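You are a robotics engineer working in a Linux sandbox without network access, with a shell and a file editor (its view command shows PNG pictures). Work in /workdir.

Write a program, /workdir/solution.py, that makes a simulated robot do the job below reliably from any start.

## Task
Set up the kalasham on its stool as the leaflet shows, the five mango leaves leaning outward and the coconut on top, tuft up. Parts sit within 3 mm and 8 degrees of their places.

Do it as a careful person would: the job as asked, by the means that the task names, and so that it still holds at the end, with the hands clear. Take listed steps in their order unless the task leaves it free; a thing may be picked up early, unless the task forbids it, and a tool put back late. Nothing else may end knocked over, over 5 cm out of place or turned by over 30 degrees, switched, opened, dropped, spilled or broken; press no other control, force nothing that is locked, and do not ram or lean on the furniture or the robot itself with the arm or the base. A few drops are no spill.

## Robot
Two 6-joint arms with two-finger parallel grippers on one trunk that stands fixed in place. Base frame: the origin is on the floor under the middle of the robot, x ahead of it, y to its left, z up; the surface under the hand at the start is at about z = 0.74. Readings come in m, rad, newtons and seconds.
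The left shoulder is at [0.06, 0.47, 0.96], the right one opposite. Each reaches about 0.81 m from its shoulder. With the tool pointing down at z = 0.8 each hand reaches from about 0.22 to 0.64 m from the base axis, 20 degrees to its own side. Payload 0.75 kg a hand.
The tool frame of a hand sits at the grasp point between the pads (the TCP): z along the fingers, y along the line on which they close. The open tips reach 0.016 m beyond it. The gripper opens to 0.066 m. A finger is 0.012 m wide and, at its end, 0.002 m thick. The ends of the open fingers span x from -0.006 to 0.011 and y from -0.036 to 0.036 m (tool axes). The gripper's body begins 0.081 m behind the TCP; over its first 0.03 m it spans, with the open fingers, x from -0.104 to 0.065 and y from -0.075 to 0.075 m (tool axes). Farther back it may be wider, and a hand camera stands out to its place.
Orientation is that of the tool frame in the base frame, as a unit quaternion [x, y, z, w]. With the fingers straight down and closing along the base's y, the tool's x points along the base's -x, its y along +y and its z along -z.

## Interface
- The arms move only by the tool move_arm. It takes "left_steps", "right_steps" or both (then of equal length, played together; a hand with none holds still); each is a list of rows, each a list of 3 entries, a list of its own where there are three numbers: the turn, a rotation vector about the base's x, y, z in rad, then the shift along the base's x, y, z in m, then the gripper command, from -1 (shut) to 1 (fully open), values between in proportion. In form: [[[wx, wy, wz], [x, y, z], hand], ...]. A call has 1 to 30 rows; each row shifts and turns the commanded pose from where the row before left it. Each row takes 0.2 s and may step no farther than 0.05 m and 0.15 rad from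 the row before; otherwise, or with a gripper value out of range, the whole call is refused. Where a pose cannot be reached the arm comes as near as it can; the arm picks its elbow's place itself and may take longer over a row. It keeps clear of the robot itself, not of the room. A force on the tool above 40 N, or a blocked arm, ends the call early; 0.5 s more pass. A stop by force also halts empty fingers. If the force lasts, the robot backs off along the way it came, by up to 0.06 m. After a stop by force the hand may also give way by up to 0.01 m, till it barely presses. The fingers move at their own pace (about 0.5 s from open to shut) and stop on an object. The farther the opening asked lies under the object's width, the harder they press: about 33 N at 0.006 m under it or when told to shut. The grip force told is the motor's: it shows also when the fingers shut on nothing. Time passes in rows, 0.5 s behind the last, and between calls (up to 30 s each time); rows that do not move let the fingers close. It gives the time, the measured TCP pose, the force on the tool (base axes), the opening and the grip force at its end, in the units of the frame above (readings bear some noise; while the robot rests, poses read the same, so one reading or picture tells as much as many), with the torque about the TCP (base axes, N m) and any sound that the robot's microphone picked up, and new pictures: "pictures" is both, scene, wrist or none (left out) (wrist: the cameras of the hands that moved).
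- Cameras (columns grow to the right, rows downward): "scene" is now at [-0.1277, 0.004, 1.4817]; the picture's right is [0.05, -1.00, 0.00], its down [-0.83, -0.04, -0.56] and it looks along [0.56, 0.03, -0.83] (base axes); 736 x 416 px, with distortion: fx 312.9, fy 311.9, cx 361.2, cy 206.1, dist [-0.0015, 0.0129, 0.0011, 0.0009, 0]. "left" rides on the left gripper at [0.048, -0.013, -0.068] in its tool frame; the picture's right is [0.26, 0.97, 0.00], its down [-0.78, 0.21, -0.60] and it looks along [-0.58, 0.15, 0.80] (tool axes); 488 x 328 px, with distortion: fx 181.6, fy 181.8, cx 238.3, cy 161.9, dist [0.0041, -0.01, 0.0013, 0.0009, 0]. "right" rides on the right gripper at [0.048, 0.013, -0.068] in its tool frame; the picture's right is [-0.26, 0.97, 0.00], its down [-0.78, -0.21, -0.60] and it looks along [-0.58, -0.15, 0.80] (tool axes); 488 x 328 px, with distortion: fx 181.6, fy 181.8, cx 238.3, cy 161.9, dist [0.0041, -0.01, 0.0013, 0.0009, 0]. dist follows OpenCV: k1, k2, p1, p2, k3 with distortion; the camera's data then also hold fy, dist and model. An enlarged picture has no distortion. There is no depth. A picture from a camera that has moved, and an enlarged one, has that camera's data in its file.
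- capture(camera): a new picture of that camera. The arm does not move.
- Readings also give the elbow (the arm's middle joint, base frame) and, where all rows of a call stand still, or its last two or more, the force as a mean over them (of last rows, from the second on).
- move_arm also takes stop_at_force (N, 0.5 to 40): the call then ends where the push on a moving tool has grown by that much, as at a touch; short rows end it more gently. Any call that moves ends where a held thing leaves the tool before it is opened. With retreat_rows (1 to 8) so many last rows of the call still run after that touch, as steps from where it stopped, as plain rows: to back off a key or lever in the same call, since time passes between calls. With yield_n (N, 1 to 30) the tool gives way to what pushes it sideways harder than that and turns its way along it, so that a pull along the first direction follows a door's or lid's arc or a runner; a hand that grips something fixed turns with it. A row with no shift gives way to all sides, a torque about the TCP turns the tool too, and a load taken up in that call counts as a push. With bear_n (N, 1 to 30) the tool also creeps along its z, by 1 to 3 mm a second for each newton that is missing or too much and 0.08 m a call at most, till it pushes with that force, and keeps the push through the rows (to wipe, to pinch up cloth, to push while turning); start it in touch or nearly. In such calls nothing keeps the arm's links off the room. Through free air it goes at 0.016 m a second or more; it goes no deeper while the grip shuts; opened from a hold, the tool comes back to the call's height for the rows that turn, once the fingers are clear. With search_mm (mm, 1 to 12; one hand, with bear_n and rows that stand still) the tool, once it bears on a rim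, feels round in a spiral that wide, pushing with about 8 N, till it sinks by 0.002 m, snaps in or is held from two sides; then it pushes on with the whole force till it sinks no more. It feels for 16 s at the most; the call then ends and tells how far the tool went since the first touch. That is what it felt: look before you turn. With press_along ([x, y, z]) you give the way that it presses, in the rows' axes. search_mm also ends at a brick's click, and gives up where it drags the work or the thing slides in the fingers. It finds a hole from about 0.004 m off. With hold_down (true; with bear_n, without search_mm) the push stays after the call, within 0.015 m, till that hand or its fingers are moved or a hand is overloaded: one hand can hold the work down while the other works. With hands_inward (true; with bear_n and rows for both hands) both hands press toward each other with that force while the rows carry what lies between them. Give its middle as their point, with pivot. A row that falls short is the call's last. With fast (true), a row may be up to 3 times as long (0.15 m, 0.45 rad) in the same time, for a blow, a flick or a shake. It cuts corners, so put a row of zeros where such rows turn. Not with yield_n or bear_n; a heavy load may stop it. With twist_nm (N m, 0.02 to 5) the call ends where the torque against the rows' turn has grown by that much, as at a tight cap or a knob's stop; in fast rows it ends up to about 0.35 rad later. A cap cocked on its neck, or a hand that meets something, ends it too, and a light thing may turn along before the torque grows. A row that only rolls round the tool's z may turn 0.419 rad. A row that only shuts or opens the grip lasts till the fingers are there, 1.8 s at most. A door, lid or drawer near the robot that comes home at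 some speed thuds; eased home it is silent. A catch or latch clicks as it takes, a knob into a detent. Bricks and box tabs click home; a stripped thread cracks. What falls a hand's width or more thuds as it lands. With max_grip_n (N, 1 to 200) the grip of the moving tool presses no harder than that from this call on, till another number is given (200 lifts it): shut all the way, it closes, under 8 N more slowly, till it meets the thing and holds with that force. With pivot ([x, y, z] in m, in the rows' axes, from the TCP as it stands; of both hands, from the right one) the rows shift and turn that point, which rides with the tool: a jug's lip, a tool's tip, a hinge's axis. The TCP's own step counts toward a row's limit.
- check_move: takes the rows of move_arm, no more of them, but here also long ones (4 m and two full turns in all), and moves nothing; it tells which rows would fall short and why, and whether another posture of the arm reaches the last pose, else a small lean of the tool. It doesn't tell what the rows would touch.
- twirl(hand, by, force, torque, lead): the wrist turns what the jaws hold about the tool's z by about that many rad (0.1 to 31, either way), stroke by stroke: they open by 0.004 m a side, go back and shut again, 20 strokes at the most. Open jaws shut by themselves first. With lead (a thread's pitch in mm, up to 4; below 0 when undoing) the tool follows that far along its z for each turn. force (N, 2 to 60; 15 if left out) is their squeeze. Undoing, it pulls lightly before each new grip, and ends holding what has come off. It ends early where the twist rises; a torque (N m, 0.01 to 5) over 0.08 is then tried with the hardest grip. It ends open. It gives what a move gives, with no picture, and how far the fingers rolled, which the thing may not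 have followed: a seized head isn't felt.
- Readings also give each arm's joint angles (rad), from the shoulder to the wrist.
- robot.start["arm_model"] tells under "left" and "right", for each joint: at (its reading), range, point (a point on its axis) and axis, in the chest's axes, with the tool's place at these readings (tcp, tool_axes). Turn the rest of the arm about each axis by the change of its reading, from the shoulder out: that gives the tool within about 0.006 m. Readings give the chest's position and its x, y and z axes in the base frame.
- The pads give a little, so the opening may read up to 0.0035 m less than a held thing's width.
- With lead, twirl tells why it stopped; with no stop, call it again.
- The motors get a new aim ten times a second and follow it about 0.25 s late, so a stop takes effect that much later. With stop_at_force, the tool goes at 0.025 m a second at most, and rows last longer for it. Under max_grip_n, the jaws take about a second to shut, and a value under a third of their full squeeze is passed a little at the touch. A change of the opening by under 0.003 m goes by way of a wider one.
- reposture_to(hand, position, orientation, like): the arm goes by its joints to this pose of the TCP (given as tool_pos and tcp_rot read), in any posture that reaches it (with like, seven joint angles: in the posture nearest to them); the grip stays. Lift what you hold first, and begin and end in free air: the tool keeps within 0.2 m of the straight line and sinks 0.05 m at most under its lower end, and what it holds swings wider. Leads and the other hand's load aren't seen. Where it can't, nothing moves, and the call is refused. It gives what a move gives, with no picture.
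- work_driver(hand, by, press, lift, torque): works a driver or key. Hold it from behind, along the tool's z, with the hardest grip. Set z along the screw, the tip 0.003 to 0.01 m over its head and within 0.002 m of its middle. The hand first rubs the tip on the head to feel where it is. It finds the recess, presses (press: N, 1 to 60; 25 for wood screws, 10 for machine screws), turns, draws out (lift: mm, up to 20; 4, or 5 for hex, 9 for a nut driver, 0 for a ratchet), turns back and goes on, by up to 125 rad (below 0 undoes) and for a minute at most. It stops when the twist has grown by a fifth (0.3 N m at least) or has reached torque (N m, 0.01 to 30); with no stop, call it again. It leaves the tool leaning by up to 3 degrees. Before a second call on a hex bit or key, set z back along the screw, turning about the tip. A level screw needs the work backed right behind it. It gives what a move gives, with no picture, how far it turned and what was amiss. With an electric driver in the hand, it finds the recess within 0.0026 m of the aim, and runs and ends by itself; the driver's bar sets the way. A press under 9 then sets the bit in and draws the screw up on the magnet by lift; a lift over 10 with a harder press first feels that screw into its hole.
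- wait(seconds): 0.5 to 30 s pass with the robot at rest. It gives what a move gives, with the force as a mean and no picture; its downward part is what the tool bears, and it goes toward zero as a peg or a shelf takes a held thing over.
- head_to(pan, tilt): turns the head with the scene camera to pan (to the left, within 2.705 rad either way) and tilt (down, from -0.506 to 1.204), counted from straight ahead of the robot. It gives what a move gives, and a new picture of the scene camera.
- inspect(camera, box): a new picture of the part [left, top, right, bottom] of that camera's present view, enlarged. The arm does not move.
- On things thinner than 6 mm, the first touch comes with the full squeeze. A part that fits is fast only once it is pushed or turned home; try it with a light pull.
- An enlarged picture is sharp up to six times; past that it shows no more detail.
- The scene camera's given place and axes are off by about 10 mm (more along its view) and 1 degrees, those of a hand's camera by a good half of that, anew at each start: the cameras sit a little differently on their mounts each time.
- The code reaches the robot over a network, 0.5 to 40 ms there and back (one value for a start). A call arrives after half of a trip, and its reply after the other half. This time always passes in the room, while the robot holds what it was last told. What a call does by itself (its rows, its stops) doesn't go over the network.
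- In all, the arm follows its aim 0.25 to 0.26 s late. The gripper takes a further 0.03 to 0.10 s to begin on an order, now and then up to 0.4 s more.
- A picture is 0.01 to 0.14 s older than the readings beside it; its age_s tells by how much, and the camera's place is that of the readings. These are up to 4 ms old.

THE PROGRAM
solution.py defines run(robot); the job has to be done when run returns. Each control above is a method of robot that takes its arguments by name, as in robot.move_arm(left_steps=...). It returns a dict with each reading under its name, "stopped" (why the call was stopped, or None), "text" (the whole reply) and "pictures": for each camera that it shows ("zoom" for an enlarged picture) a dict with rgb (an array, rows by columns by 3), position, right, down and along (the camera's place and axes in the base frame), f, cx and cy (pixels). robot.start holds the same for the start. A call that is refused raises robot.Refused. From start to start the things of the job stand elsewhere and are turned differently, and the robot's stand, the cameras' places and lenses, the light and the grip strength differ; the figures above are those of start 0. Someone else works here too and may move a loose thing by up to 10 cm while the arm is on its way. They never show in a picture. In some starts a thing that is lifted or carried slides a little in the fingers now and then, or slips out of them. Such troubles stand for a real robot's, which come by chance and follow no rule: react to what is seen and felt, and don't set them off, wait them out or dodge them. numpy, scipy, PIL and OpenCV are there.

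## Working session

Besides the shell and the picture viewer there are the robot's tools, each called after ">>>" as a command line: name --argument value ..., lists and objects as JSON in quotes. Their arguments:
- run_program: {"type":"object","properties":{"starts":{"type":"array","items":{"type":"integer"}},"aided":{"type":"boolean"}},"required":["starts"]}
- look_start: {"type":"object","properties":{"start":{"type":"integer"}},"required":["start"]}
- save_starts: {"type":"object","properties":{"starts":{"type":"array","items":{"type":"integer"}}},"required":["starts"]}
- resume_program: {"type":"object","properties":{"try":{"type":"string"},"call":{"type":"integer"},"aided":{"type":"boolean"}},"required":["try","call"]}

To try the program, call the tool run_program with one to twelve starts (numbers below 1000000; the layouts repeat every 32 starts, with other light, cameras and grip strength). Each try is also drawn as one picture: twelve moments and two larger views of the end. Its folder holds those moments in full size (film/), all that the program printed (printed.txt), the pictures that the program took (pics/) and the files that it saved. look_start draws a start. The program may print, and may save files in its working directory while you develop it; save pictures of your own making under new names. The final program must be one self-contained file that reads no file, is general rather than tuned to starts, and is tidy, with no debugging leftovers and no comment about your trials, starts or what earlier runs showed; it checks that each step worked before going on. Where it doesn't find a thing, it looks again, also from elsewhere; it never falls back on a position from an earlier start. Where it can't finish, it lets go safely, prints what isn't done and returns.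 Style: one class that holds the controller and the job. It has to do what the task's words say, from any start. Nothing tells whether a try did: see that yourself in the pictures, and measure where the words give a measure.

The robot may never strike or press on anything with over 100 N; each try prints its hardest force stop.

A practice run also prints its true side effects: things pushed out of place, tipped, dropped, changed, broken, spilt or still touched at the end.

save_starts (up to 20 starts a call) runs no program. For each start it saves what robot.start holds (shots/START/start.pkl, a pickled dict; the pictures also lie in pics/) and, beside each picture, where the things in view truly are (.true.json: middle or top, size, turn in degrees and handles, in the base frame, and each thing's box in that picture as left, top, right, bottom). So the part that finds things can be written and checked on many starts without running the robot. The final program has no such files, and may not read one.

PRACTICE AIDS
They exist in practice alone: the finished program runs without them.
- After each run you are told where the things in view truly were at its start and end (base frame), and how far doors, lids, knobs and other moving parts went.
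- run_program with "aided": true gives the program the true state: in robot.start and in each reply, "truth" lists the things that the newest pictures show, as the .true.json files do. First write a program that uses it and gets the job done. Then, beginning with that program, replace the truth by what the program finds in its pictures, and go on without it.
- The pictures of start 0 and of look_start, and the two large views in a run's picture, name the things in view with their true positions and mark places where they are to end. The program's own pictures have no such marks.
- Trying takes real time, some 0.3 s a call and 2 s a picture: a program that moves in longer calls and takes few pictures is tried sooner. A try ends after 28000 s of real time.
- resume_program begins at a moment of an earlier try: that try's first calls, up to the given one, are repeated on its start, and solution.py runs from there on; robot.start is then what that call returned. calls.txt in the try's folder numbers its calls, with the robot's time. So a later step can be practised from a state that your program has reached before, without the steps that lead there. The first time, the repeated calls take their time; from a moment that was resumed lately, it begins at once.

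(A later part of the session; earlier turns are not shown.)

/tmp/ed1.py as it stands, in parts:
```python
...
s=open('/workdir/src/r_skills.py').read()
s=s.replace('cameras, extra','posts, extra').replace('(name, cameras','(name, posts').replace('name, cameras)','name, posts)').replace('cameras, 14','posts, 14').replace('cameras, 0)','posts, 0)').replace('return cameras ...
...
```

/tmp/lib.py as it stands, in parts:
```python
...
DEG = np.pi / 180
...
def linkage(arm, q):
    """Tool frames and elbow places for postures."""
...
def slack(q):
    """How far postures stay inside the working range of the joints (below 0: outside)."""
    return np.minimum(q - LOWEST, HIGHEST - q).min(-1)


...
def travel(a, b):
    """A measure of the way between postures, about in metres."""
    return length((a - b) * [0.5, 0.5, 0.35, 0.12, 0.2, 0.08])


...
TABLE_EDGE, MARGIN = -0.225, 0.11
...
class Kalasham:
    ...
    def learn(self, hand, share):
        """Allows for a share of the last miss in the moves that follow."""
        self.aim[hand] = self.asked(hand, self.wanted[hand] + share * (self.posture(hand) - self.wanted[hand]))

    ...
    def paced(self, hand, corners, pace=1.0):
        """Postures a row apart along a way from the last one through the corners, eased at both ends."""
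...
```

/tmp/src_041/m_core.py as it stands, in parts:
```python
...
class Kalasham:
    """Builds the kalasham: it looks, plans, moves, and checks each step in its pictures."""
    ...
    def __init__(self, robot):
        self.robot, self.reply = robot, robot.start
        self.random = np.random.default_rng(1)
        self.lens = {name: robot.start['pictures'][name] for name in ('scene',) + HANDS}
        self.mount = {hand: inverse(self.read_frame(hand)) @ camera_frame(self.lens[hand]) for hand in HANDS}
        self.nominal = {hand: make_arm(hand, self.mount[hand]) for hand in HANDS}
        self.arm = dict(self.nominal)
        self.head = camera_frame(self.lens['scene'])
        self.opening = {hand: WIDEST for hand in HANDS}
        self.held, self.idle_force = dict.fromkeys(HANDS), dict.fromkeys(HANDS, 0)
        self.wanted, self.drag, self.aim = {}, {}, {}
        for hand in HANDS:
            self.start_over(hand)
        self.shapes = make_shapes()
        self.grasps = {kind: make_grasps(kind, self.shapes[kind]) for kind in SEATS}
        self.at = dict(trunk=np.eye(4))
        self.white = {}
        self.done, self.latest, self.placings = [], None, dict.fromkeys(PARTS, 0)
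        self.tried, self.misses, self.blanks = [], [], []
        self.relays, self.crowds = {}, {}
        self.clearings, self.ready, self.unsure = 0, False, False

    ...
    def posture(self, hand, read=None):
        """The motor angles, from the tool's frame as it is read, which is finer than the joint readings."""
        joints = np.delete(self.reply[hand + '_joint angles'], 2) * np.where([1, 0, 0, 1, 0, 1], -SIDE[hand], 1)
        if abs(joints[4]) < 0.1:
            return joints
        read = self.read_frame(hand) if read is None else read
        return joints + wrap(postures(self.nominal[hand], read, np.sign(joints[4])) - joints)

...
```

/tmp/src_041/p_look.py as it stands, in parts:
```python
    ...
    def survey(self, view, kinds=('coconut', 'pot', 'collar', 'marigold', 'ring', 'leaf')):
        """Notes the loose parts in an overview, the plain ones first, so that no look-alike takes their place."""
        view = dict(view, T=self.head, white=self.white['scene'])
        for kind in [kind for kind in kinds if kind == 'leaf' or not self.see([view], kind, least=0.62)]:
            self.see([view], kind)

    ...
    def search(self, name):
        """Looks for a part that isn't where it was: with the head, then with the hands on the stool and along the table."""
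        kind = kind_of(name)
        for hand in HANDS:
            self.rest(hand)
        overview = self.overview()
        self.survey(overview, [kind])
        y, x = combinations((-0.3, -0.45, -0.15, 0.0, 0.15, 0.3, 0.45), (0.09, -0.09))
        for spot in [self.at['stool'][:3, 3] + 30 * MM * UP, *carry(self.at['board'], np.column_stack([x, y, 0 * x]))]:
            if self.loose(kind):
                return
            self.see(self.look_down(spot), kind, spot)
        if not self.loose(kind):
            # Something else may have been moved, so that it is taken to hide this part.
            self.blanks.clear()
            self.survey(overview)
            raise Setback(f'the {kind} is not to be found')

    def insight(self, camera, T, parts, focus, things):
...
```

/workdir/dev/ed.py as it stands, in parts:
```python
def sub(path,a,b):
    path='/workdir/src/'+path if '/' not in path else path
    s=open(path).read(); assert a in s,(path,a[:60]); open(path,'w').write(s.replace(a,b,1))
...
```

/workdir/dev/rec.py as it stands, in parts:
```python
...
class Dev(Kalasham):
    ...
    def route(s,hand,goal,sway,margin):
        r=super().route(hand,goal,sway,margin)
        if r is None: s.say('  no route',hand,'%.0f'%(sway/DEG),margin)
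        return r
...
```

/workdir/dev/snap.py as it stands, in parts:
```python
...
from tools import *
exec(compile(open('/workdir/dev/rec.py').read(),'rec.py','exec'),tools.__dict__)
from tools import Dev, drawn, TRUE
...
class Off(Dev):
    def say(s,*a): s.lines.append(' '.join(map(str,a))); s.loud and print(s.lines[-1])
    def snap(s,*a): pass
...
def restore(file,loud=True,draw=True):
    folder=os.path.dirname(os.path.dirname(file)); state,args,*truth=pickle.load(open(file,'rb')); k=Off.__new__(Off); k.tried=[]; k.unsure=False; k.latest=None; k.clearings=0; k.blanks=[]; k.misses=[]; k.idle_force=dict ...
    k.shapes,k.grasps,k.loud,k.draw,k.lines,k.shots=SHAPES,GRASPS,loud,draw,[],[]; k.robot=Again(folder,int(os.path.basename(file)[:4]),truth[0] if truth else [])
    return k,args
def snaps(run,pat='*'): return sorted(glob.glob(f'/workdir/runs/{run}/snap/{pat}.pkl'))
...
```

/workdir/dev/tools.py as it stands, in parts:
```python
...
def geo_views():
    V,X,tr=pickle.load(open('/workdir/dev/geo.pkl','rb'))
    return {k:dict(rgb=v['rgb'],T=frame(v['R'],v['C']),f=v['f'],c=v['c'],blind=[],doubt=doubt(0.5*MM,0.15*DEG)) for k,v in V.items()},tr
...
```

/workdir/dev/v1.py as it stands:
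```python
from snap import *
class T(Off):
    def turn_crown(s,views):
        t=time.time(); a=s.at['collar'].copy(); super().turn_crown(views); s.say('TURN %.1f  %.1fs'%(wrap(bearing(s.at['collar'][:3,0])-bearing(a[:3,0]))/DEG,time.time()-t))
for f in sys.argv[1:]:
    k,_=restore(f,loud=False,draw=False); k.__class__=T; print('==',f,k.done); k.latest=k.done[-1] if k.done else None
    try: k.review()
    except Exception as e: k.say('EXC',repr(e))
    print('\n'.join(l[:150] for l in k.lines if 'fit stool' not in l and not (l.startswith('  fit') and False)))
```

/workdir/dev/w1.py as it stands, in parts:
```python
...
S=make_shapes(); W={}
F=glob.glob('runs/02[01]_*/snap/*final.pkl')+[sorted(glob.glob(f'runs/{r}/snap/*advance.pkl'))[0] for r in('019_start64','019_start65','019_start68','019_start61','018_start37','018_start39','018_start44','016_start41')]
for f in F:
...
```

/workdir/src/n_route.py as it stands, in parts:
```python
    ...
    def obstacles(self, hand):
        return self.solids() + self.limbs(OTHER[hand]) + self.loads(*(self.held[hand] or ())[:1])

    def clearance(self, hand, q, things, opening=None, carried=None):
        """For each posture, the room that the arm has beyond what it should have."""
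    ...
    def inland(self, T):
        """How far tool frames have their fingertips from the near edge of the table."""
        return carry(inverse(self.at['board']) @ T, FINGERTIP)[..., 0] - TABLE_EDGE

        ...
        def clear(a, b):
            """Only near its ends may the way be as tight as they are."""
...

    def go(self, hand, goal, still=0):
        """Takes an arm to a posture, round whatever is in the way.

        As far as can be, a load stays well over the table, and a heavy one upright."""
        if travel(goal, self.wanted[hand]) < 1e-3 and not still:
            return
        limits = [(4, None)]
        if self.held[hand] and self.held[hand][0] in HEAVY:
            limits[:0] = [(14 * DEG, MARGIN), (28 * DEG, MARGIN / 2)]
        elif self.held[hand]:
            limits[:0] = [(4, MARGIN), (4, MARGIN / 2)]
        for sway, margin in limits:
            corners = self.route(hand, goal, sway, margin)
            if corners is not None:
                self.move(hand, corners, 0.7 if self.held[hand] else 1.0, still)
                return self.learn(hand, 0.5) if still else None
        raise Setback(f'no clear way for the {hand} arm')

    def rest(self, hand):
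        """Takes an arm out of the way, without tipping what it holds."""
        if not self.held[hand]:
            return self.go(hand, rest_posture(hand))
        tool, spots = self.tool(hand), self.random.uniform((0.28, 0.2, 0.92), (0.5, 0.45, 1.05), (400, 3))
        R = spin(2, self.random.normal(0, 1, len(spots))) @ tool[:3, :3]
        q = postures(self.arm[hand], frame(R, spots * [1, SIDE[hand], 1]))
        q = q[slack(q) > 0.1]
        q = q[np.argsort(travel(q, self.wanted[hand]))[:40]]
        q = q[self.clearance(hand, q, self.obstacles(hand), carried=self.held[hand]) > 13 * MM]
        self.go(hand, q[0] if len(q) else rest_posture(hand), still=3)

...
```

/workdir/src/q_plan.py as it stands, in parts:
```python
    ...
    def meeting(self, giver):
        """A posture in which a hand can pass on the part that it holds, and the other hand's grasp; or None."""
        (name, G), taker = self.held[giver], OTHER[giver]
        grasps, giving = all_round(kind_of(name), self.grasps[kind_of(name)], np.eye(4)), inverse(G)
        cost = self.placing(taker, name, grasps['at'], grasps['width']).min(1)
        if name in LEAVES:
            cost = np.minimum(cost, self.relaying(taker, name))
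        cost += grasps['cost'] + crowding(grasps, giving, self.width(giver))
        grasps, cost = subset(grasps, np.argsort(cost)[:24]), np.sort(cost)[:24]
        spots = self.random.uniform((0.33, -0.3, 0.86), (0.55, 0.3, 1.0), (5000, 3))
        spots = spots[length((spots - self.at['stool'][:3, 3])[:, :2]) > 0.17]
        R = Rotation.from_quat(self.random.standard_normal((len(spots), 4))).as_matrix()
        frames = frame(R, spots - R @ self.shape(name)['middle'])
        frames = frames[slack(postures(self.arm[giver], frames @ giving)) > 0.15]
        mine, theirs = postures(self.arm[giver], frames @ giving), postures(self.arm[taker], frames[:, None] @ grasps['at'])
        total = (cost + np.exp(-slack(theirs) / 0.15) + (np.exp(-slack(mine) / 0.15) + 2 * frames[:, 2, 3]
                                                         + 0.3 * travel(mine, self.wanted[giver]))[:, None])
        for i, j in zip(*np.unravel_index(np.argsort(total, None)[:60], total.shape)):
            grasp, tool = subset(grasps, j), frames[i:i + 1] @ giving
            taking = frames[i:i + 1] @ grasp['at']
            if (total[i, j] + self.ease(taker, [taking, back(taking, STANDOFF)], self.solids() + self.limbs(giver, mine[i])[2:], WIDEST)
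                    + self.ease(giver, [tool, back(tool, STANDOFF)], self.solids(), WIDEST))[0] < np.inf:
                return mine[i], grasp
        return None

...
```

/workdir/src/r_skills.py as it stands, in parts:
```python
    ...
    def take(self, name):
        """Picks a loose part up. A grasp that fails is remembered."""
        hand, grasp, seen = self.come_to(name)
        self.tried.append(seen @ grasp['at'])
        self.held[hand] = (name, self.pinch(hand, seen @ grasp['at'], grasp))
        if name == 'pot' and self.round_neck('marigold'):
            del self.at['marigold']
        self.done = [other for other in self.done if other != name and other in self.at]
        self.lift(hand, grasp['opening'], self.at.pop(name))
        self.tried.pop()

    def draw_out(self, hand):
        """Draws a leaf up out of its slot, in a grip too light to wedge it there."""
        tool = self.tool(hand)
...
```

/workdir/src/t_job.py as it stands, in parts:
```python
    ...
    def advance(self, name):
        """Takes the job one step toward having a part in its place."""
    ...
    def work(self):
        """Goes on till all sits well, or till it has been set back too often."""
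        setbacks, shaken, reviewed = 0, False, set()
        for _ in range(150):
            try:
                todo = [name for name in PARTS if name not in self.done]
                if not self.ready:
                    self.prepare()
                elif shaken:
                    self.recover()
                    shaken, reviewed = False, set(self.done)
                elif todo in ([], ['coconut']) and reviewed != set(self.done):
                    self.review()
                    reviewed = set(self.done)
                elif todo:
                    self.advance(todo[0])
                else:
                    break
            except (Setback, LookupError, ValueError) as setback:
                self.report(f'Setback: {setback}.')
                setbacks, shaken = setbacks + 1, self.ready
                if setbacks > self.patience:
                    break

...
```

```bash
cd /workdir && export OMP_NUM_THREADS=1 OPENBLAS_NUM_THREADS=1 && cat > /tmp/e1.py <<'E'
import sys; sys.path.insert(0,'/workdir/dev')
from ed import *
sub('src/n_route.py','self.random.uniform((0.28, 0.2, 0.92), (0.5, 0.45, 1.05), (400, 3))','self.random.uniform((0.36, 0.2, 0.92), (0.54, 0.42, 1.05), (400, 3))')
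sub('src/q_plan.py','''        total = (cost + np.exp(-slack(theirs) / 0.15) + (np.exp(-slack(mine) / 0.15) + 2 * frames[:, 2, 3]
                                                         + 0.3 * travel(mine, self.wanted[giver]))[:, None])
''','''        risk = 2 * frames[:, 2, 3] + 8 * np.maximum(MARGIN - self.inland(frames @ giving), 0)
        effort = np.exp(-slack(mine) / 0.15) + 0.3 * travel(mine, self.wanted[giver])
        total = cost + np.exp(-slack(theirs) / 0.15) + (risk + effort)[:, None]
''')
sub('src/t_job.py','''                if setbacks > self.patience:
''','''                if setbacks > self.patience or self.fruitless > 2:
''')
sub('src/p_look.py','''            self.blanks.clear()
            self.survey(overview)
''','''            self.blanks.clear()
            self.survey(overview)
            self.fruitless += 1
''')
sub('src/r_skills.py','''        self.tried.pop()

    def draw_out''','''        self.tried.pop()
        self.fruitless = 0

    def draw_out''')
sub('src/m_core.py','self.clearings, self.ready, self.unsure = 0, False, False','self.clearings, self.fruitless, self.ready, self.unsure = 0, 0, False, False')
sub('dev/snap.py','k.clearings=0;','k.clearings=0; k.fruitless=0;')
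E
python3 /tmp/e1.py; cat dev/tools.py | head -30; nproc; cat > /tmp/q2.py <<'E'
import sys; sys.path.insert(0,'/workdir/dev')
from snap import *
from multiprocessing import Pool
class Stop(Exception): pass
class T(Off):
    def route(s,hand,goal,sway,margin):
        t=time.time(); r=Kalasham.route(s,hand,goal,sway,margin)
        if r is not None:
            q=np.vstack([np.linspace(a,b,20) for a,b in zip([s.posture(hand)]+list(r),r)]); F=linkage(s.arm[hand],q)[0]
            d=s.inland(F); s.say('route %.0f %s corners %d inland ends %.2f %.2f min %.2f zmax %.2f len %.2f/%.2f %.1fs'%(sway/DEG,margin,len(r),d[0],d[-1],d.min(),F[:,2,3].max(),travel(q[1:],q[:-1]).sum(),travel(q[0],q[-1]),time.time()-t))
        else: s.say('NONE %.0f %s %.1fs'%(sway/DEG,margin,time.time()-t))
        return r
    def play(s,*a,**k): raise Stop
    def look(s,*a,**k): raise Stop
    def rest(s,hand):
        if s.held[hand]: super().rest(hand)
def one(f):
    k,args=restore(f,loud=False,draw=False); k.__class__=T
    if not any(k.held.values()): return None
    try: k.advance(*args)
    except Stop: pass
    except Exception as e: k.say('EXC',repr(e))
    return f[18:27]+f[32:37]+' '+str([h[0] for h in k.held.values() if h])+' '+' | '.join(l for l in k.lines if 'misfit' not in l)
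with Pool(os.cpu_count()) as p: R=[r for r in p.map(one,snaps('042_*','*advance')) if r]
print(len(R))
for r in R:
    if 'NONE' in r or 'EXC' in r or 'corners 1' not in r: print(r[:220])
E
time python3 /tmp/q2.py
```

```text
import pickle, time, glob, sys, os
_src=''.join(open(f).read() for f in sorted(glob.glob('/workdir/src/[a-y]_*.py'))); open('/tmp/lib.py','w').write(_src); exec(compile(_src,'/tmp/lib.py','exec'))
np.set_printoptions(precision=3, suppress=True, linewidth=170)
from mont import mont
def overlay(view,items,s=2,crop=None,pad=15):
    im=cv2.resize(np.ascontiguousarray(view['rgb'][...,::-1]),None,fx=s,fy=s,interpolation=cv2.INTER_CUBIC); al=[]
    for k,(shape,T) in enumerate(items):
        P,uv,n,kind=outline(view,shape,T,[it for j,it in enumerate(items) if j!=k]); al.append(uv)
        for p,nn,kk in zip(uv,n,kind):
            q=(p+0.5)*s-0.5
            cv2.circle(im,tuple(int(x*16) for x in q),16,[(255,255,0),(255,0,255),(255,255,255)][min(kk,2)],-1,cv2.LINE_AA,4)
            if kk==1 and crop=='n': cv2.line(im,tuple(int(x) for x in q),tuple(int(x) for x in q+nn*6),(255,0,255))
    if crop and sum(len(a) for a in al):
        a=np.vstack(al); c=(a.min(0)+a.max(0))/2; h=(a.max(0)-a.min(0)).max()/2+pad
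        im=cv2.getRectSubPix(im,(int(2*h*s),int(2*h*s)),tuple(map(float,c*s)))
    return im
def geo_views():
    V,X,tr=pickle.load(open('/workdir/dev/geo.pkl','rb'))
    return {k:dict(rgb=v['rgb'],T=frame(v['R'],v['C']),f=v['f'],c=v['c'],blind=[],doubt=doubt(0.5*MM,0.15*DEG)) for k,v in V.items()},tr
def shapefit(make,params,sig,T,views,rounds=5,spread=None):
    "params: dict name->value/tuple; sig: same keys -> sd"
    keys=list(params); sizes=[np.size(params[k]) for k in keys]
    x0=np.concatenate([np.ravel(params[k]) for k in keys]).astype(float); sg=np.concatenate([np.broadcast_to(np.ravel(sig[k]),n) for k,n in zip(keys,sizes)]).astype(float)
    def un(x): return {k:(tuple(v) if np.ndim(params[k]) else v[0]) for k,v in zip(keys,np.split(x,np.cumsum(sizes)[:-1]))}
    x=x0.copy(); spread=doubt(2*MM,2*DEG) if spread is None else spread
    (r,),views=fit([(make(**un(x)),T,spread)],views); T=r['T']; ux=np.zeros(len(x)); up=np.zeros(6+6*len(views))
    for it in range(rounds):
        width=max(1.0,4-it*0.6); sh=make(**un(x)); alt=[make(**un(x+np.eye(len(x))[j]*0.02)) for j in range(len(x))]
        A=[];b=[];W=[]; c=carry(T,sh['middle'])
        for k,v in enumerate(views):
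1
160
start416/0068_ ['ring'] route 229 0.11 corners 2 inland ends 0.08 0.23 min 0.08 zmax 1.09 len 0.56/0.37 0.0s
start416/0249_ ['collar'] route 14 0.11 corners 3 inland ends 0.10 0.26 min 0.10 zmax 0.99 len 0.51/0.24 0.0s
start416/0386_ ['leaf3'] pass right | route 229 0.11 corners 3 inland ends 0.13 0.12 min 0.12 zmax 1.03 len 0.80/0.51 0.0s
start416/0402_ ['leaf3'] route 229 0.11 corners 2 inland ends 0.09 0.28 min 0.09 zmax 1.00 len 0.68/0.52 0.0s
start416/0439_ ['leaf1'] route 229 0.11 corners 3 inland ends 0.29 0.21 min 0.21 zmax 1.26 len 1.06/0.51 0.0s
start416/0656_ ['leaf5'] pass right | route 229 0.11 corners 3 inland ends 0.31 0.12 min 0.12 zmax 1.23 len 0.87/0.38 0.1s
start416/0670_ ['leaf5'] route 229 0.11 corners 3 inland ends 0.06 0.20 min 0.06 zmax 1.11 len 1.07/0.90 0.0s
start416/0732_ ['coconut'] route 14 0.11 corners 3 inland ends 0.42 0.22 min 0.22 zmax 1.21 len 0.73/0.30 0.0s
start416/0751_ ['coconut'] route 14 0.11 corners 3 inland ends 0.14 0.22 min 0.14 zmax 1.18 len 0.80/0.32 0.0s
start416/0771_ ['coconut'] route 14 0.11 corners 3 inland ends 0.15 0.22 min 0.15 zmax 1.18 len 0.89/0.29 0.0s
start417/0068_ ['ring'] route 229 0.11 corners 2 inland ends 0.17 0.28 min 0.17 zmax 1.01 len 0.71/0.55 0.0s
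start417/0165_ ['marigold'] route 229 0.11 corners 2 inland ends 0.15 0.26 min 0.15 zmax 0.96 len 0.84/0.70 0.0s
start417/0206_ ['collar'] route 14 0.11 corners 2 inland ends 0.06 0.22 min 0.06 zmax 1.10 len 0.48/0.26 0.0s
start417/0289_ ['leaf4'] route 229 0.11 corners 2 inland ends 0.30 0.31 min 0.26 zmax 1.11 len 0.52/0.39 0.0s
start417/0333_ ['leaf1'] route 229 0.11 corners 2 inland ends 0.10 0.21 min 0.10 zmax 0.98 len 0.53/0.44 0.0s
start417/0403_ ['leaf2'] route 229 0.11 corners 2 inland ends 0.28 0.24 min 0.23 zmax 1.16 len 0.78/0.51 0.0s
start417/0462_ ['leaf3'] pass right | route 229 0.11 corners 3 inland ends 0.32 0.10 min 0.10 zmax 1.12 len 0.75/0.46 0.0s
start417/0491_ ['leaf3'] route 229 0.11 corners 3 inland ends 0.07 0.24 min 0.06 zmax 1.27 len 0.98/0.46 0.0s
start417/0556_ ['coconut'] route 14 0.11 corners 3 inland ends 0.31 0.27 min 0.20 zmax 1.23 len 1.08/0.26 0.0s
start419/0258_ ['collar'] route 14 0.11 corners 2 inland ends 0.17 0.11 min 0.11 zmax 0.96 len 0.41/0.26 0.0s
start419/0347_ ['leaf3'] route 229 0.11 corners 2 inland ends 0.16 0.17 min 0.12 zmax 1.15 len 0.80/0.51 0.0s
start419/0384_ ['leaf2'] route 229 0.11 corners 3 inland ends 0.32 0.18 min 0.18 zmax 1.16 len 1.15/0.68 0.0s
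start419/0427_ ['leaf3'] route 229 0.11 corners 2 inland ends 0.08 0.10 min 0.08 zmax 1.12 len 0.68/0.42 0.0s
start419/0470_ ['leaf4'] pass right | route 229 0.11 corners 2 inland ends 0.33 0.13 min 0.13 zmax 1.30 len 0.92/0.49 0.0s
start419/0486_ ['leaf4'] route 229 0.11 corners 3 inland ends 0.10 0.04 min 0.04 zmax 1.38 len 1.06/0.70 0.0s
start419/0574_ ['leaf5'] NONE 229 0.11 0.3s | NONE 229 0.055 0.3s | route 229 None corners 2 inland ends 0.09 0.10 min 0.02 zmax 1.08 len 0.67/0.57 0.2s
start419/0647_ ['coconut'] route 14 0.11 corners 3 inland ends 0.44 0.12 min 0.12 zmax 1.23 len 0.84/0.48 0.1s
start420/0068_ ['ring'] route 229 0.11 corners 3 inland ends 0.16 0.28 min 0.16 zmax 1.22 len 0.95/0.51 0.0s
start420/0244_ ['collar'] route 14 0.11 corners 2 inland ends 0.13 0.23 min 0.13 zmax 0.96 len 0.45/0.37 0.0s
start420/0324_ ['leaf5'] route 229 0.11 corners 2 inland ends 0.12 0.32 min 0.12 zmax 1.10 len 0.59/0.29 0.0s
start420/0378_ ['leaf1'] route 229 0.11 corners 2 inland ends 0.09 0.33 min 0.09 zmax 1.02 len 0.50/0.25 0.0s
start420/0418_ ['leaf4'] route 229 0.11 corners 2 inland ends 0.28 0.22 min 0.12 zmax 0.99 len 0.83/0.36 0.0s
start420/0497_ ['leaf3'] pass right | route 229 0.11 corners 2 inland ends 0.37 0.19 min 0.19 zmax 1.27 len 0.62/0.38 0.0s
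start420/0512_ ['leaf3'] route 229 0.11 corners 3 inland ends 0.19 0.25 min 0.11 zmax 1.30 len 1.11/0.60 0.1s
start420/0583_ ['leaf2'] pass right | route 229 0.11 corners 2 inland ends 0.17 0.13 min 0.13 zmax 1.11 len 0.56/0.31 0.0s
start420/0602_ ['leaf2'] route 229 0.11 corners 2 inland ends 0.12 0.24 min 0.12 zmax 1.26 len 0.74/0.55 0.0s
start422/0064_ ['ring'] route 229 0.11 corners 3 inland ends 0.10 0.18 min 0.10 zmax 1.14 len 1.15/0.44 0.0s
start422/0186_ ['marigold'] route 229 0.11 corners 2 inland ends 0.24 0.15 min 0.15 zmax 1.01 len 0.69/0.44 0.0s
start422/0230_ ['collar'] route 14 0.11 corners 2 inland ends 0.14 0.15 min 0.14 zmax 0.96 len 0.45/0.35 0.0s
start422/0354_ ['leaf4'] pass right | route 229 0.11 corners 3 inland ends 0.30 0.12 min 0.12 zmax 1.05 len 0.98/0.47 0.0s
start422/0417_ ['leaf3'] route 229 0.11 corners 3 inland ends 0.16 0.15 min 0.13 zmax 1.04 len 0.64/0.46 0.0s
start422/0499_ ['leaf2'] route 229 0.11 corners 3 inland ends 0.30 0.15 min 0.12 zmax 1.16 len 1.09/0.67 0.0s
start422/0554_ ['leaf1'] route 229 0.11 corners 3 inland ends 0.30 0.09 min 0.09 zmax 1.30 len 1.24/0.86 0.0s
start422/0610_ ['coconut'] route 14 0.11 corners 3 inland ends 0.39 0.16 min 0.16 zmax 1.22 len 1.02/0.35 0.0s
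start427/0195_ ['marigold'] route 229 0.11 corners 2 inland ends 0.17 0.29 min 0.17 zmax 1.07 len 1.03/0.68 0.0s
start427/0270_ ['collar'] route 14 0.11 corners 2 inland ends 0.12 0.32 min 0.12 zmax 0.96 len 0.61/0.37 0.0s
start427/0402_ ['leaf2'] route 229 0.11 corners 2 inland ends 0.17 0.27 min 0.16 zmax 0.99 len 0.75/0.54 0.0s
start427/0525_ ['leaf4'] route 229 0.11 corners 3 inland ends 0.32 0.25 min 0.25 zmax 1.19 len 0.72/0.55 0.0s
start427/0629_ ['leaf5'] pass right | route 229 0.11 corners 3 inland ends 0.06 0.15 min 0.06 zmax 1.13 len 0.59/0.23 0.0s
start427/0717_ ['coconut'] route 14 0.11 corners 2 inland ends 0.38 0.29 min 0.25 zmax 1.18 len 0.49/0.33 0.0s
start427/0772_ ['coconut'] route 14 0.11 corners 3 inland ends 0.18 0.29 min 0.18 zmax 1.16 len 1.07/0.38 0.1s
start431/0150_ ['marigold'] route 229 0.11 corners 3 inland ends 0.16 0.24 min 0.16 zmax 1.15 len 0.67/0.33 0.0s
start431/0190_ ['collar'] route 14 0.11 corners 2 inland ends 0.12 0.23 min 0.12 zmax 0.96 len 0.71/0.45 0.0s
start431/0234_ ['collar'] route 14 0.11 corners 2 inland ends 0.18 0.23 min 0.17 zmax 0.96 len 1.03/0.43 0.0s
start431/0322_ ['leaf3'] route 229 0.11 corners 2 inland ends 0.10 0.32 min 0.10 zmax 1.12 len 0.72/0.38 0.0s
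start431/0361_ ['leaf1'] route 229 0.11 corners 2 inland ends 0.13 0.26 min 0.13 zmax 0.98 len 0.67/0.37 0.0s
start431/0451_ ['leaf4'] route 229 0.11 corners 2 inland ends 0.35 0.22 min 0.22 zmax 1.07 len 0.49/0.25 0.0s
start431/0662_ ['coconut'] route 14 0.11 corners 2 inland ends 0.31 0.27 min 0.27 zmax 1.18 len 0.63/0.42 0.0s
start436/0085_ ['ring'] route 229 0.11 corners 2 inland ends 0.03 0.28 min 0.03 zmax 0.89 len 0.73/0.51 0.0s
start436/0198_ ['marigold'] route 229 0.11 corners 2 inland ends 0.14 0.23 min 0.14 zmax 1.06 len 0.78/0.42 0.0s
start436/0243_ ['collar'] NONE 14 0.11 0.1s | route 28 0.055 corners 3 inland ends 0.08 0.31 min 0.08 zmax 1.07 len 1.03/0.44 0.0s
start436/0337_ ['leaf3'] route 229 0.11 corners 3 inland ends 0.14 0.31 min 0.14 zmax 1.35 len 0.82/0.39 0.0s
start436/0383_ ['leaf4'] route 229 0.11 corners 2 inland ends 0.30 0.26 min 0.22 zmax 1.00 len 0.74/0.46 0.0s
start436/0446_ ['leaf1'] route 229 0.11 corners 3 inland ends 0.36 0.25 min 0.25 zmax 1.13 len 0.84/0.50 0.0s
start436/0538_ ['leaf5'] pass right | route 229 0.11 corners 3 inland ends 0.28 0.14 min 0.14 zmax 1.09 len 0.87/0.52 0.0s
start436/0554_ ['leaf5'] route 229 0.11 corners 2 inland ends 0.08 0.19 min 0.08 zmax 1.21 len 0.62/0.41 0.0s
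start436/0640_ ['coconut'] put down right | route 14 0.11 corners 2 inland ends 0.17 0.10 min 0.10 zmax 0.92 len 0.31/0.20 0.0s
start436/0662_ ['coconut'] route 14 0.11 corners 3 inland ends 0.11 0.28 min 0.11 zmax 1.18 len 0.50/0.24 0.1s
start437/0160_ ['marigold'] route 229 0.11 corners 2 inland ends 0.22 0.15 min 0.15 zmax 0.97 len 0.62/0.44 0.0s
start437/0195_ ['collar'] route 14 0.11 corners 2 inland ends 0.18 0.13 min 0.13 zmax 1.04 len 0.52/0.30 0.0s
start437/0298_ ['leaf5'] route 229 0.11 corners 3 inland ends 0.19 0.18 min 0.12 zmax 1.18 len 0.88/0.50 0.1s
start437/0338_ ['leaf2'] route 229 0.11 corners 3 inland ends 0.29 0.12 min 0.12 zmax 1.18 len 1.16/0.57 0.0s
start437/0400_ ['leaf4'] route 229 0.11 corners 3 inland ends 0.31 0.12 min 0.12 zmax 1.13 len 1.02/0.55 0.0s
start437/0465_ ['leaf3'] route 229 0.11 corners 2 inland ends 0.24 0.05 min 0.05 zmax 1.14 len 0.63/0.51 0.0s
start437/0524_ ['leaf3'] put down left | route 229 0.11 corners 2 inland ends 0.07 0.24 min 0.07 zmax 1.11 len 0.51/0.28 0.0s
start437/0567_ ['leaf2'] put down left | route 229 0.11 corners 3 inland ends 0.13 0.21 min 0.13 zmax 1.08 len 0.95/0.61 0.0s
start437/0591_ ['leaf5'] put down right | route 229 0.11 corners 3 inland ends 0.18 0.12 min 0.11 zmax 1.35 len 0.80/0.36 0.0s
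start437/0614_ ['leaf1'] put down left | route 229 0.11 corners 2 inland ends 0.19 0.15 min 0.11 zmax 1.15 len 0.54/0.35 0.0s
start438/0174_ ['marigold'] route 229 0.11 corners 2 inland ends 0.14 0.09 min 0.09 zmax 0.94 len 0.75/0.50 0.0s
start438/0311_ ['leaf4'] pass right | route 229 0.11 corners 3 inland ends 0.29 0.12 min 0.12 zmax 1.19 len 0.94/0.65 0.0s
start438/0328_ ['leaf4'] route 229 0.11 corners 2 inland ends 0.10 0.17 min 0.10 zmax 1.14 len 0.68/0.44 0.0s
start438/0389_ ['leaf3'] route 229 0.11 corners 2 inland ends 0.19 0.05 min 0.05 zmax 0.97 len 0.62/0.47 0.0s
start438/0505_ ['leaf5'] pass right | route 229 0.11 corners 3 inland ends 0.29 0.15 min 0.15 zmax 1.19 len 1.15/0.72 0.0s
start438/0565_ ['leaf2'] route 229 0.11 corners 3 inland ends 0.31 0.09 min 0.09 zmax 1.11 len 0.67/0.40 0.0s
start438/0609_ ['coconut'] route 14 0.11 corners 3 inland ends 0.30 0.11 min 0.11 zmax 1.16 len 0.55/0.32 0.1s
start440/0157_ ['marigold'] route 229 0.11 corners 3 inland ends 0.11 0.18 min 0.11 zmax 1.19 len 0.82/0.46 0.0s
start440/0233_ ['collar'] route 14 0.11 corners 2 inland ends 0.11 0.17 min 0.11 zmax 1.05 len 0.50/0.36 0.0s
start440/0279_ ['leaf4'] route 229 0.11 corners 2 inland ends 0.14 0.25 min 0.14 zmax 1.20 len 0.68/0.41 0.0s
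start440/0319_ ['leaf1'] route 229 0.11 corners 3 inland ends 0.30 0.27 min 0.15 zmax 1.08 len 1.05/0.49 0.0s
start440/0366_ ['leaf5'] route 229 0.11 corners 2 inland ends 0.35 0.18 min 0.18 zmax 0.99 len 0.67/0.59 0.0s
start440/0420_ ['leaf2'] route 229 0.11 corners 3 inland ends 0.19 0.21 min 0.17 zmax 1.23 len 1.09/0.59 0.0s
start440/0483_ ['leaf3'] pass right | route 229 0.11 corners 3 inland ends 0.29 0.15 min 0.15 zmax 1.17 len 0.95/0.61 0.1s
start440/0575_ ['coconut'] route 14 0.11 corners 3 inland ends 0.31 0.22 min 0.22 zmax 1.11 len 0.74/0.32 0.0s
start441/0255_ ['marigold'] route 229 0.11 corners 2 inland ends 0.13 0.08 min 0.08 zmax 1.06 len 0.60/0.39 0.0s
start441/0292_ ['collar'] route 14 0.11 corners 2 inland ends 0.06 0.10 min 0.06 zmax 0.98 len 0.49/0.39 0.0s
start441/0472_ ['leaf4'] route 229 0.11 corners 3 inland ends 0.19 0.05 min 0.05 zmax 1.14 len 0.69/0.31 0.1s
start441/0539_ ['leaf3'] route 229 0.11 corners 3 inland ends 0.31 0.09 min 0.09 zmax 1.13 len 0.89/0.52 0.0s
start441/0581_ ['leaf5'] route 229 0.11 corners 3 inland ends 0.26 0.10 min 0.10 zmax 1.24 len 0.94/0.50 0.0s
start441/0667_ ['coconut'] route 14 0.11 corners 3 inland ends 0.43 0.12 min 0.12 zmax 1.27 len 0.81/0.53 0.0s
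real	0m20.072s
user	0m28.012s
sys	0m2.036s
```

```bash
cd /workdir && export OMP_NUM_THREADS=1 OPENBLAS_NUM_THREADS=1 && cat > /tmp/e1.py <<'E'
import sys; sys.path.insert(0,'/workdir/dev')
from ed import *
sub('src/n_route.py','''    def go(self, hand, goal, still=0):''','''    def risk(self, hand, corners):
        """What a way costs a load that may slip: its length, and more where it is high or near the table's edge."""
        q = self.paced(hand, corners)
        T = linkage(self.arm[hand], q)[0]
        return np.sum(1 + 12 * np.maximum(T[:, 2, 3] - 0.9, 0) + 30 * np.maximum(MARGIN - self.inland(T), 0))

    def go(self, hand, goal, still=0):''')
sub('src/n_route.py','''a load stays well over the table, and a heavy one upright."""''','''a load stays low and well over the table, and a heavy one upright."""''')
sub('src/n_route.py','''            corners = self.route(hand, goal, sway, margin)
            if corners is not None:
                self.move(hand, corners, 0.7 if self.held[hand] else 1.0, still)
                return self.learn(hand, 0.5) if still else None
''','''            ways = [self.route(hand, goal, sway, margin) for _ in range(10 if self.held[hand] else 1)]
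            if any(ways):
                corners = min(filter(None, ways), key=lambda way: self.risk(hand, way) if self.held[hand] else 0)
                self.move(hand, corners, 0.7 if self.held[hand] else 1.0, still)
                return self.learn(hand, 0.5) if still else None
''')
sub('dev/rec.py','''        if r is None: s.say('  no route',hand,'%.0f'%(sway/DEG),margin)''','''        if r is None and margin is None: s.say('  no route',hand,'%.0f'%(sway/DEG),margin)''')
E
python3 /tmp/e1.py; cat > /tmp/q2.py <<'E'
import sys; sys.path.insert(0,'/workdir/dev')
from snap import *
class Stop(Exception): pass
R=[]
class T(Off):
    def go(s,*a,**k): s.t=time.time(); return super().go(*a,**k)
    def move(s,hand,r,*a):
        q=np.vstack([np.linspace(a,b,20) for a,b in zip([s.posture(hand)]+list(r),r)]); F=linkage(s.arm[hand],q)[0]; d=s.inland(F)
        c=s.clearance(hand,q,s.obstacles(hand),carried=s.held[hand]); mid=(travel(q,q[0])>0.1)&(travel(q,q[-1])>0.1)
        R.append([len(r),min(d[0],d[-1],.11)-d.min(),F[:,2,3].max(),F[:,2,3].max()-F[[0,-1],2,3].max(),travel(q[1:],q[:-1]).sum()/travel(q[0],q[-1]),time.time()-s.t,c[mid].min() if mid.any() else .02]); raise Stop
    def look(s,*a,**k): raise Stop
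    def rest(s,hand):
        if s.held[hand]: super().rest(hand)
def one(f):
    k,args=restore(f,loud=False,draw=False); k.__class__=T
    if not any(k.held.values()): return None
    try: k.advance(*args)
    except Stop: pass
    except Exception as e: print('EXC',repr(e))
for f in snaps('042_*','*advance'): one(f)
R=np.array(R); print(len(R)); print(np.percentile(R,[5,50,75,90,97,100],axis=0))
E
time python3 /tmp/q2.py
```

```text
160
[[ 1.    -0.157  0.877  0.     1.     0.046  0.011]
 [ 2.    -0.017  0.985  0.     1.208  0.102  0.014]
 [ 2.     0.     1.058  0.066  1.489  0.169  0.014]
 [ 3.     0.     1.128  0.116  1.73   0.349  0.014]
 [ 3.     0.002  1.152  0.152  2.013  0.586  0.02 ]
 [ 3.     0.065  1.178  0.236  3.23   9.493  0.02 ]]
real	1m1.313s
user	0m59.625s
sys	0m1.481s
```

```bash
cd /workdir && export OMP_NUM_THREADS=1 OPENBLAS_NUM_THREADS=1 && cat dev/t1.py src/z_run.py; python3 dev/v1.py runs/042_start437/snap/0487_review.pkl 2>&1 | grep -v "fit collar\|fit leaf" | head -30; dev/build.sh t1; cp -r src /tmp/src_043
```

```text
def run(robot):
    k=Dev(Recorder(robot)); t0=time.process_time(); k.patience=12
    k.work(); k.finish(); k.say('cpu',time.process_time()-t0); print(len(k.done),'done')


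def run(robot):
    job = Kalasham(robot)
    job.work()
    job.finish()
== runs/042_start437/snap/0487_review.pkl ['ring', 'pot', 'marigold', 'collar', 'leaf1', 'leaf5', 'leaf2', 'leaf4', 'leaf3']
review
  posts 2
  fit pot 0.53 0.90/65 0.29/23 0.74/48 moved 1.5mm 0.0° err[0 0 0] tilt 0/0
  misfit pot [-1.1 -0.8 -0.8] 0.0°
  fit marigold 0.70 0.84/41 0.50/13 0.73/21 moved 0.1mm 0.6° err[ 1  0 -1] tilt 1/1
  fit pot 0.46 0.90/66 0.21/22 0.77/49 moved 0.1mm 0.0° err[0 0 0] tilt 0/0
  misfit marigold [-0.   0.1  0.1] 0.6°
TURN 0.0  6.0s
  fit pot 0.44 0.90/66 0.12/21 0.72/51 moved 0.1mm 0.0° err[0 0 0] tilt 0/0
reviewed ['ring', 'pot', 'marigold', 'collar', 'leaf1', 'leaf5', 'leaf2', 'leaf4', 'leaf3']
```

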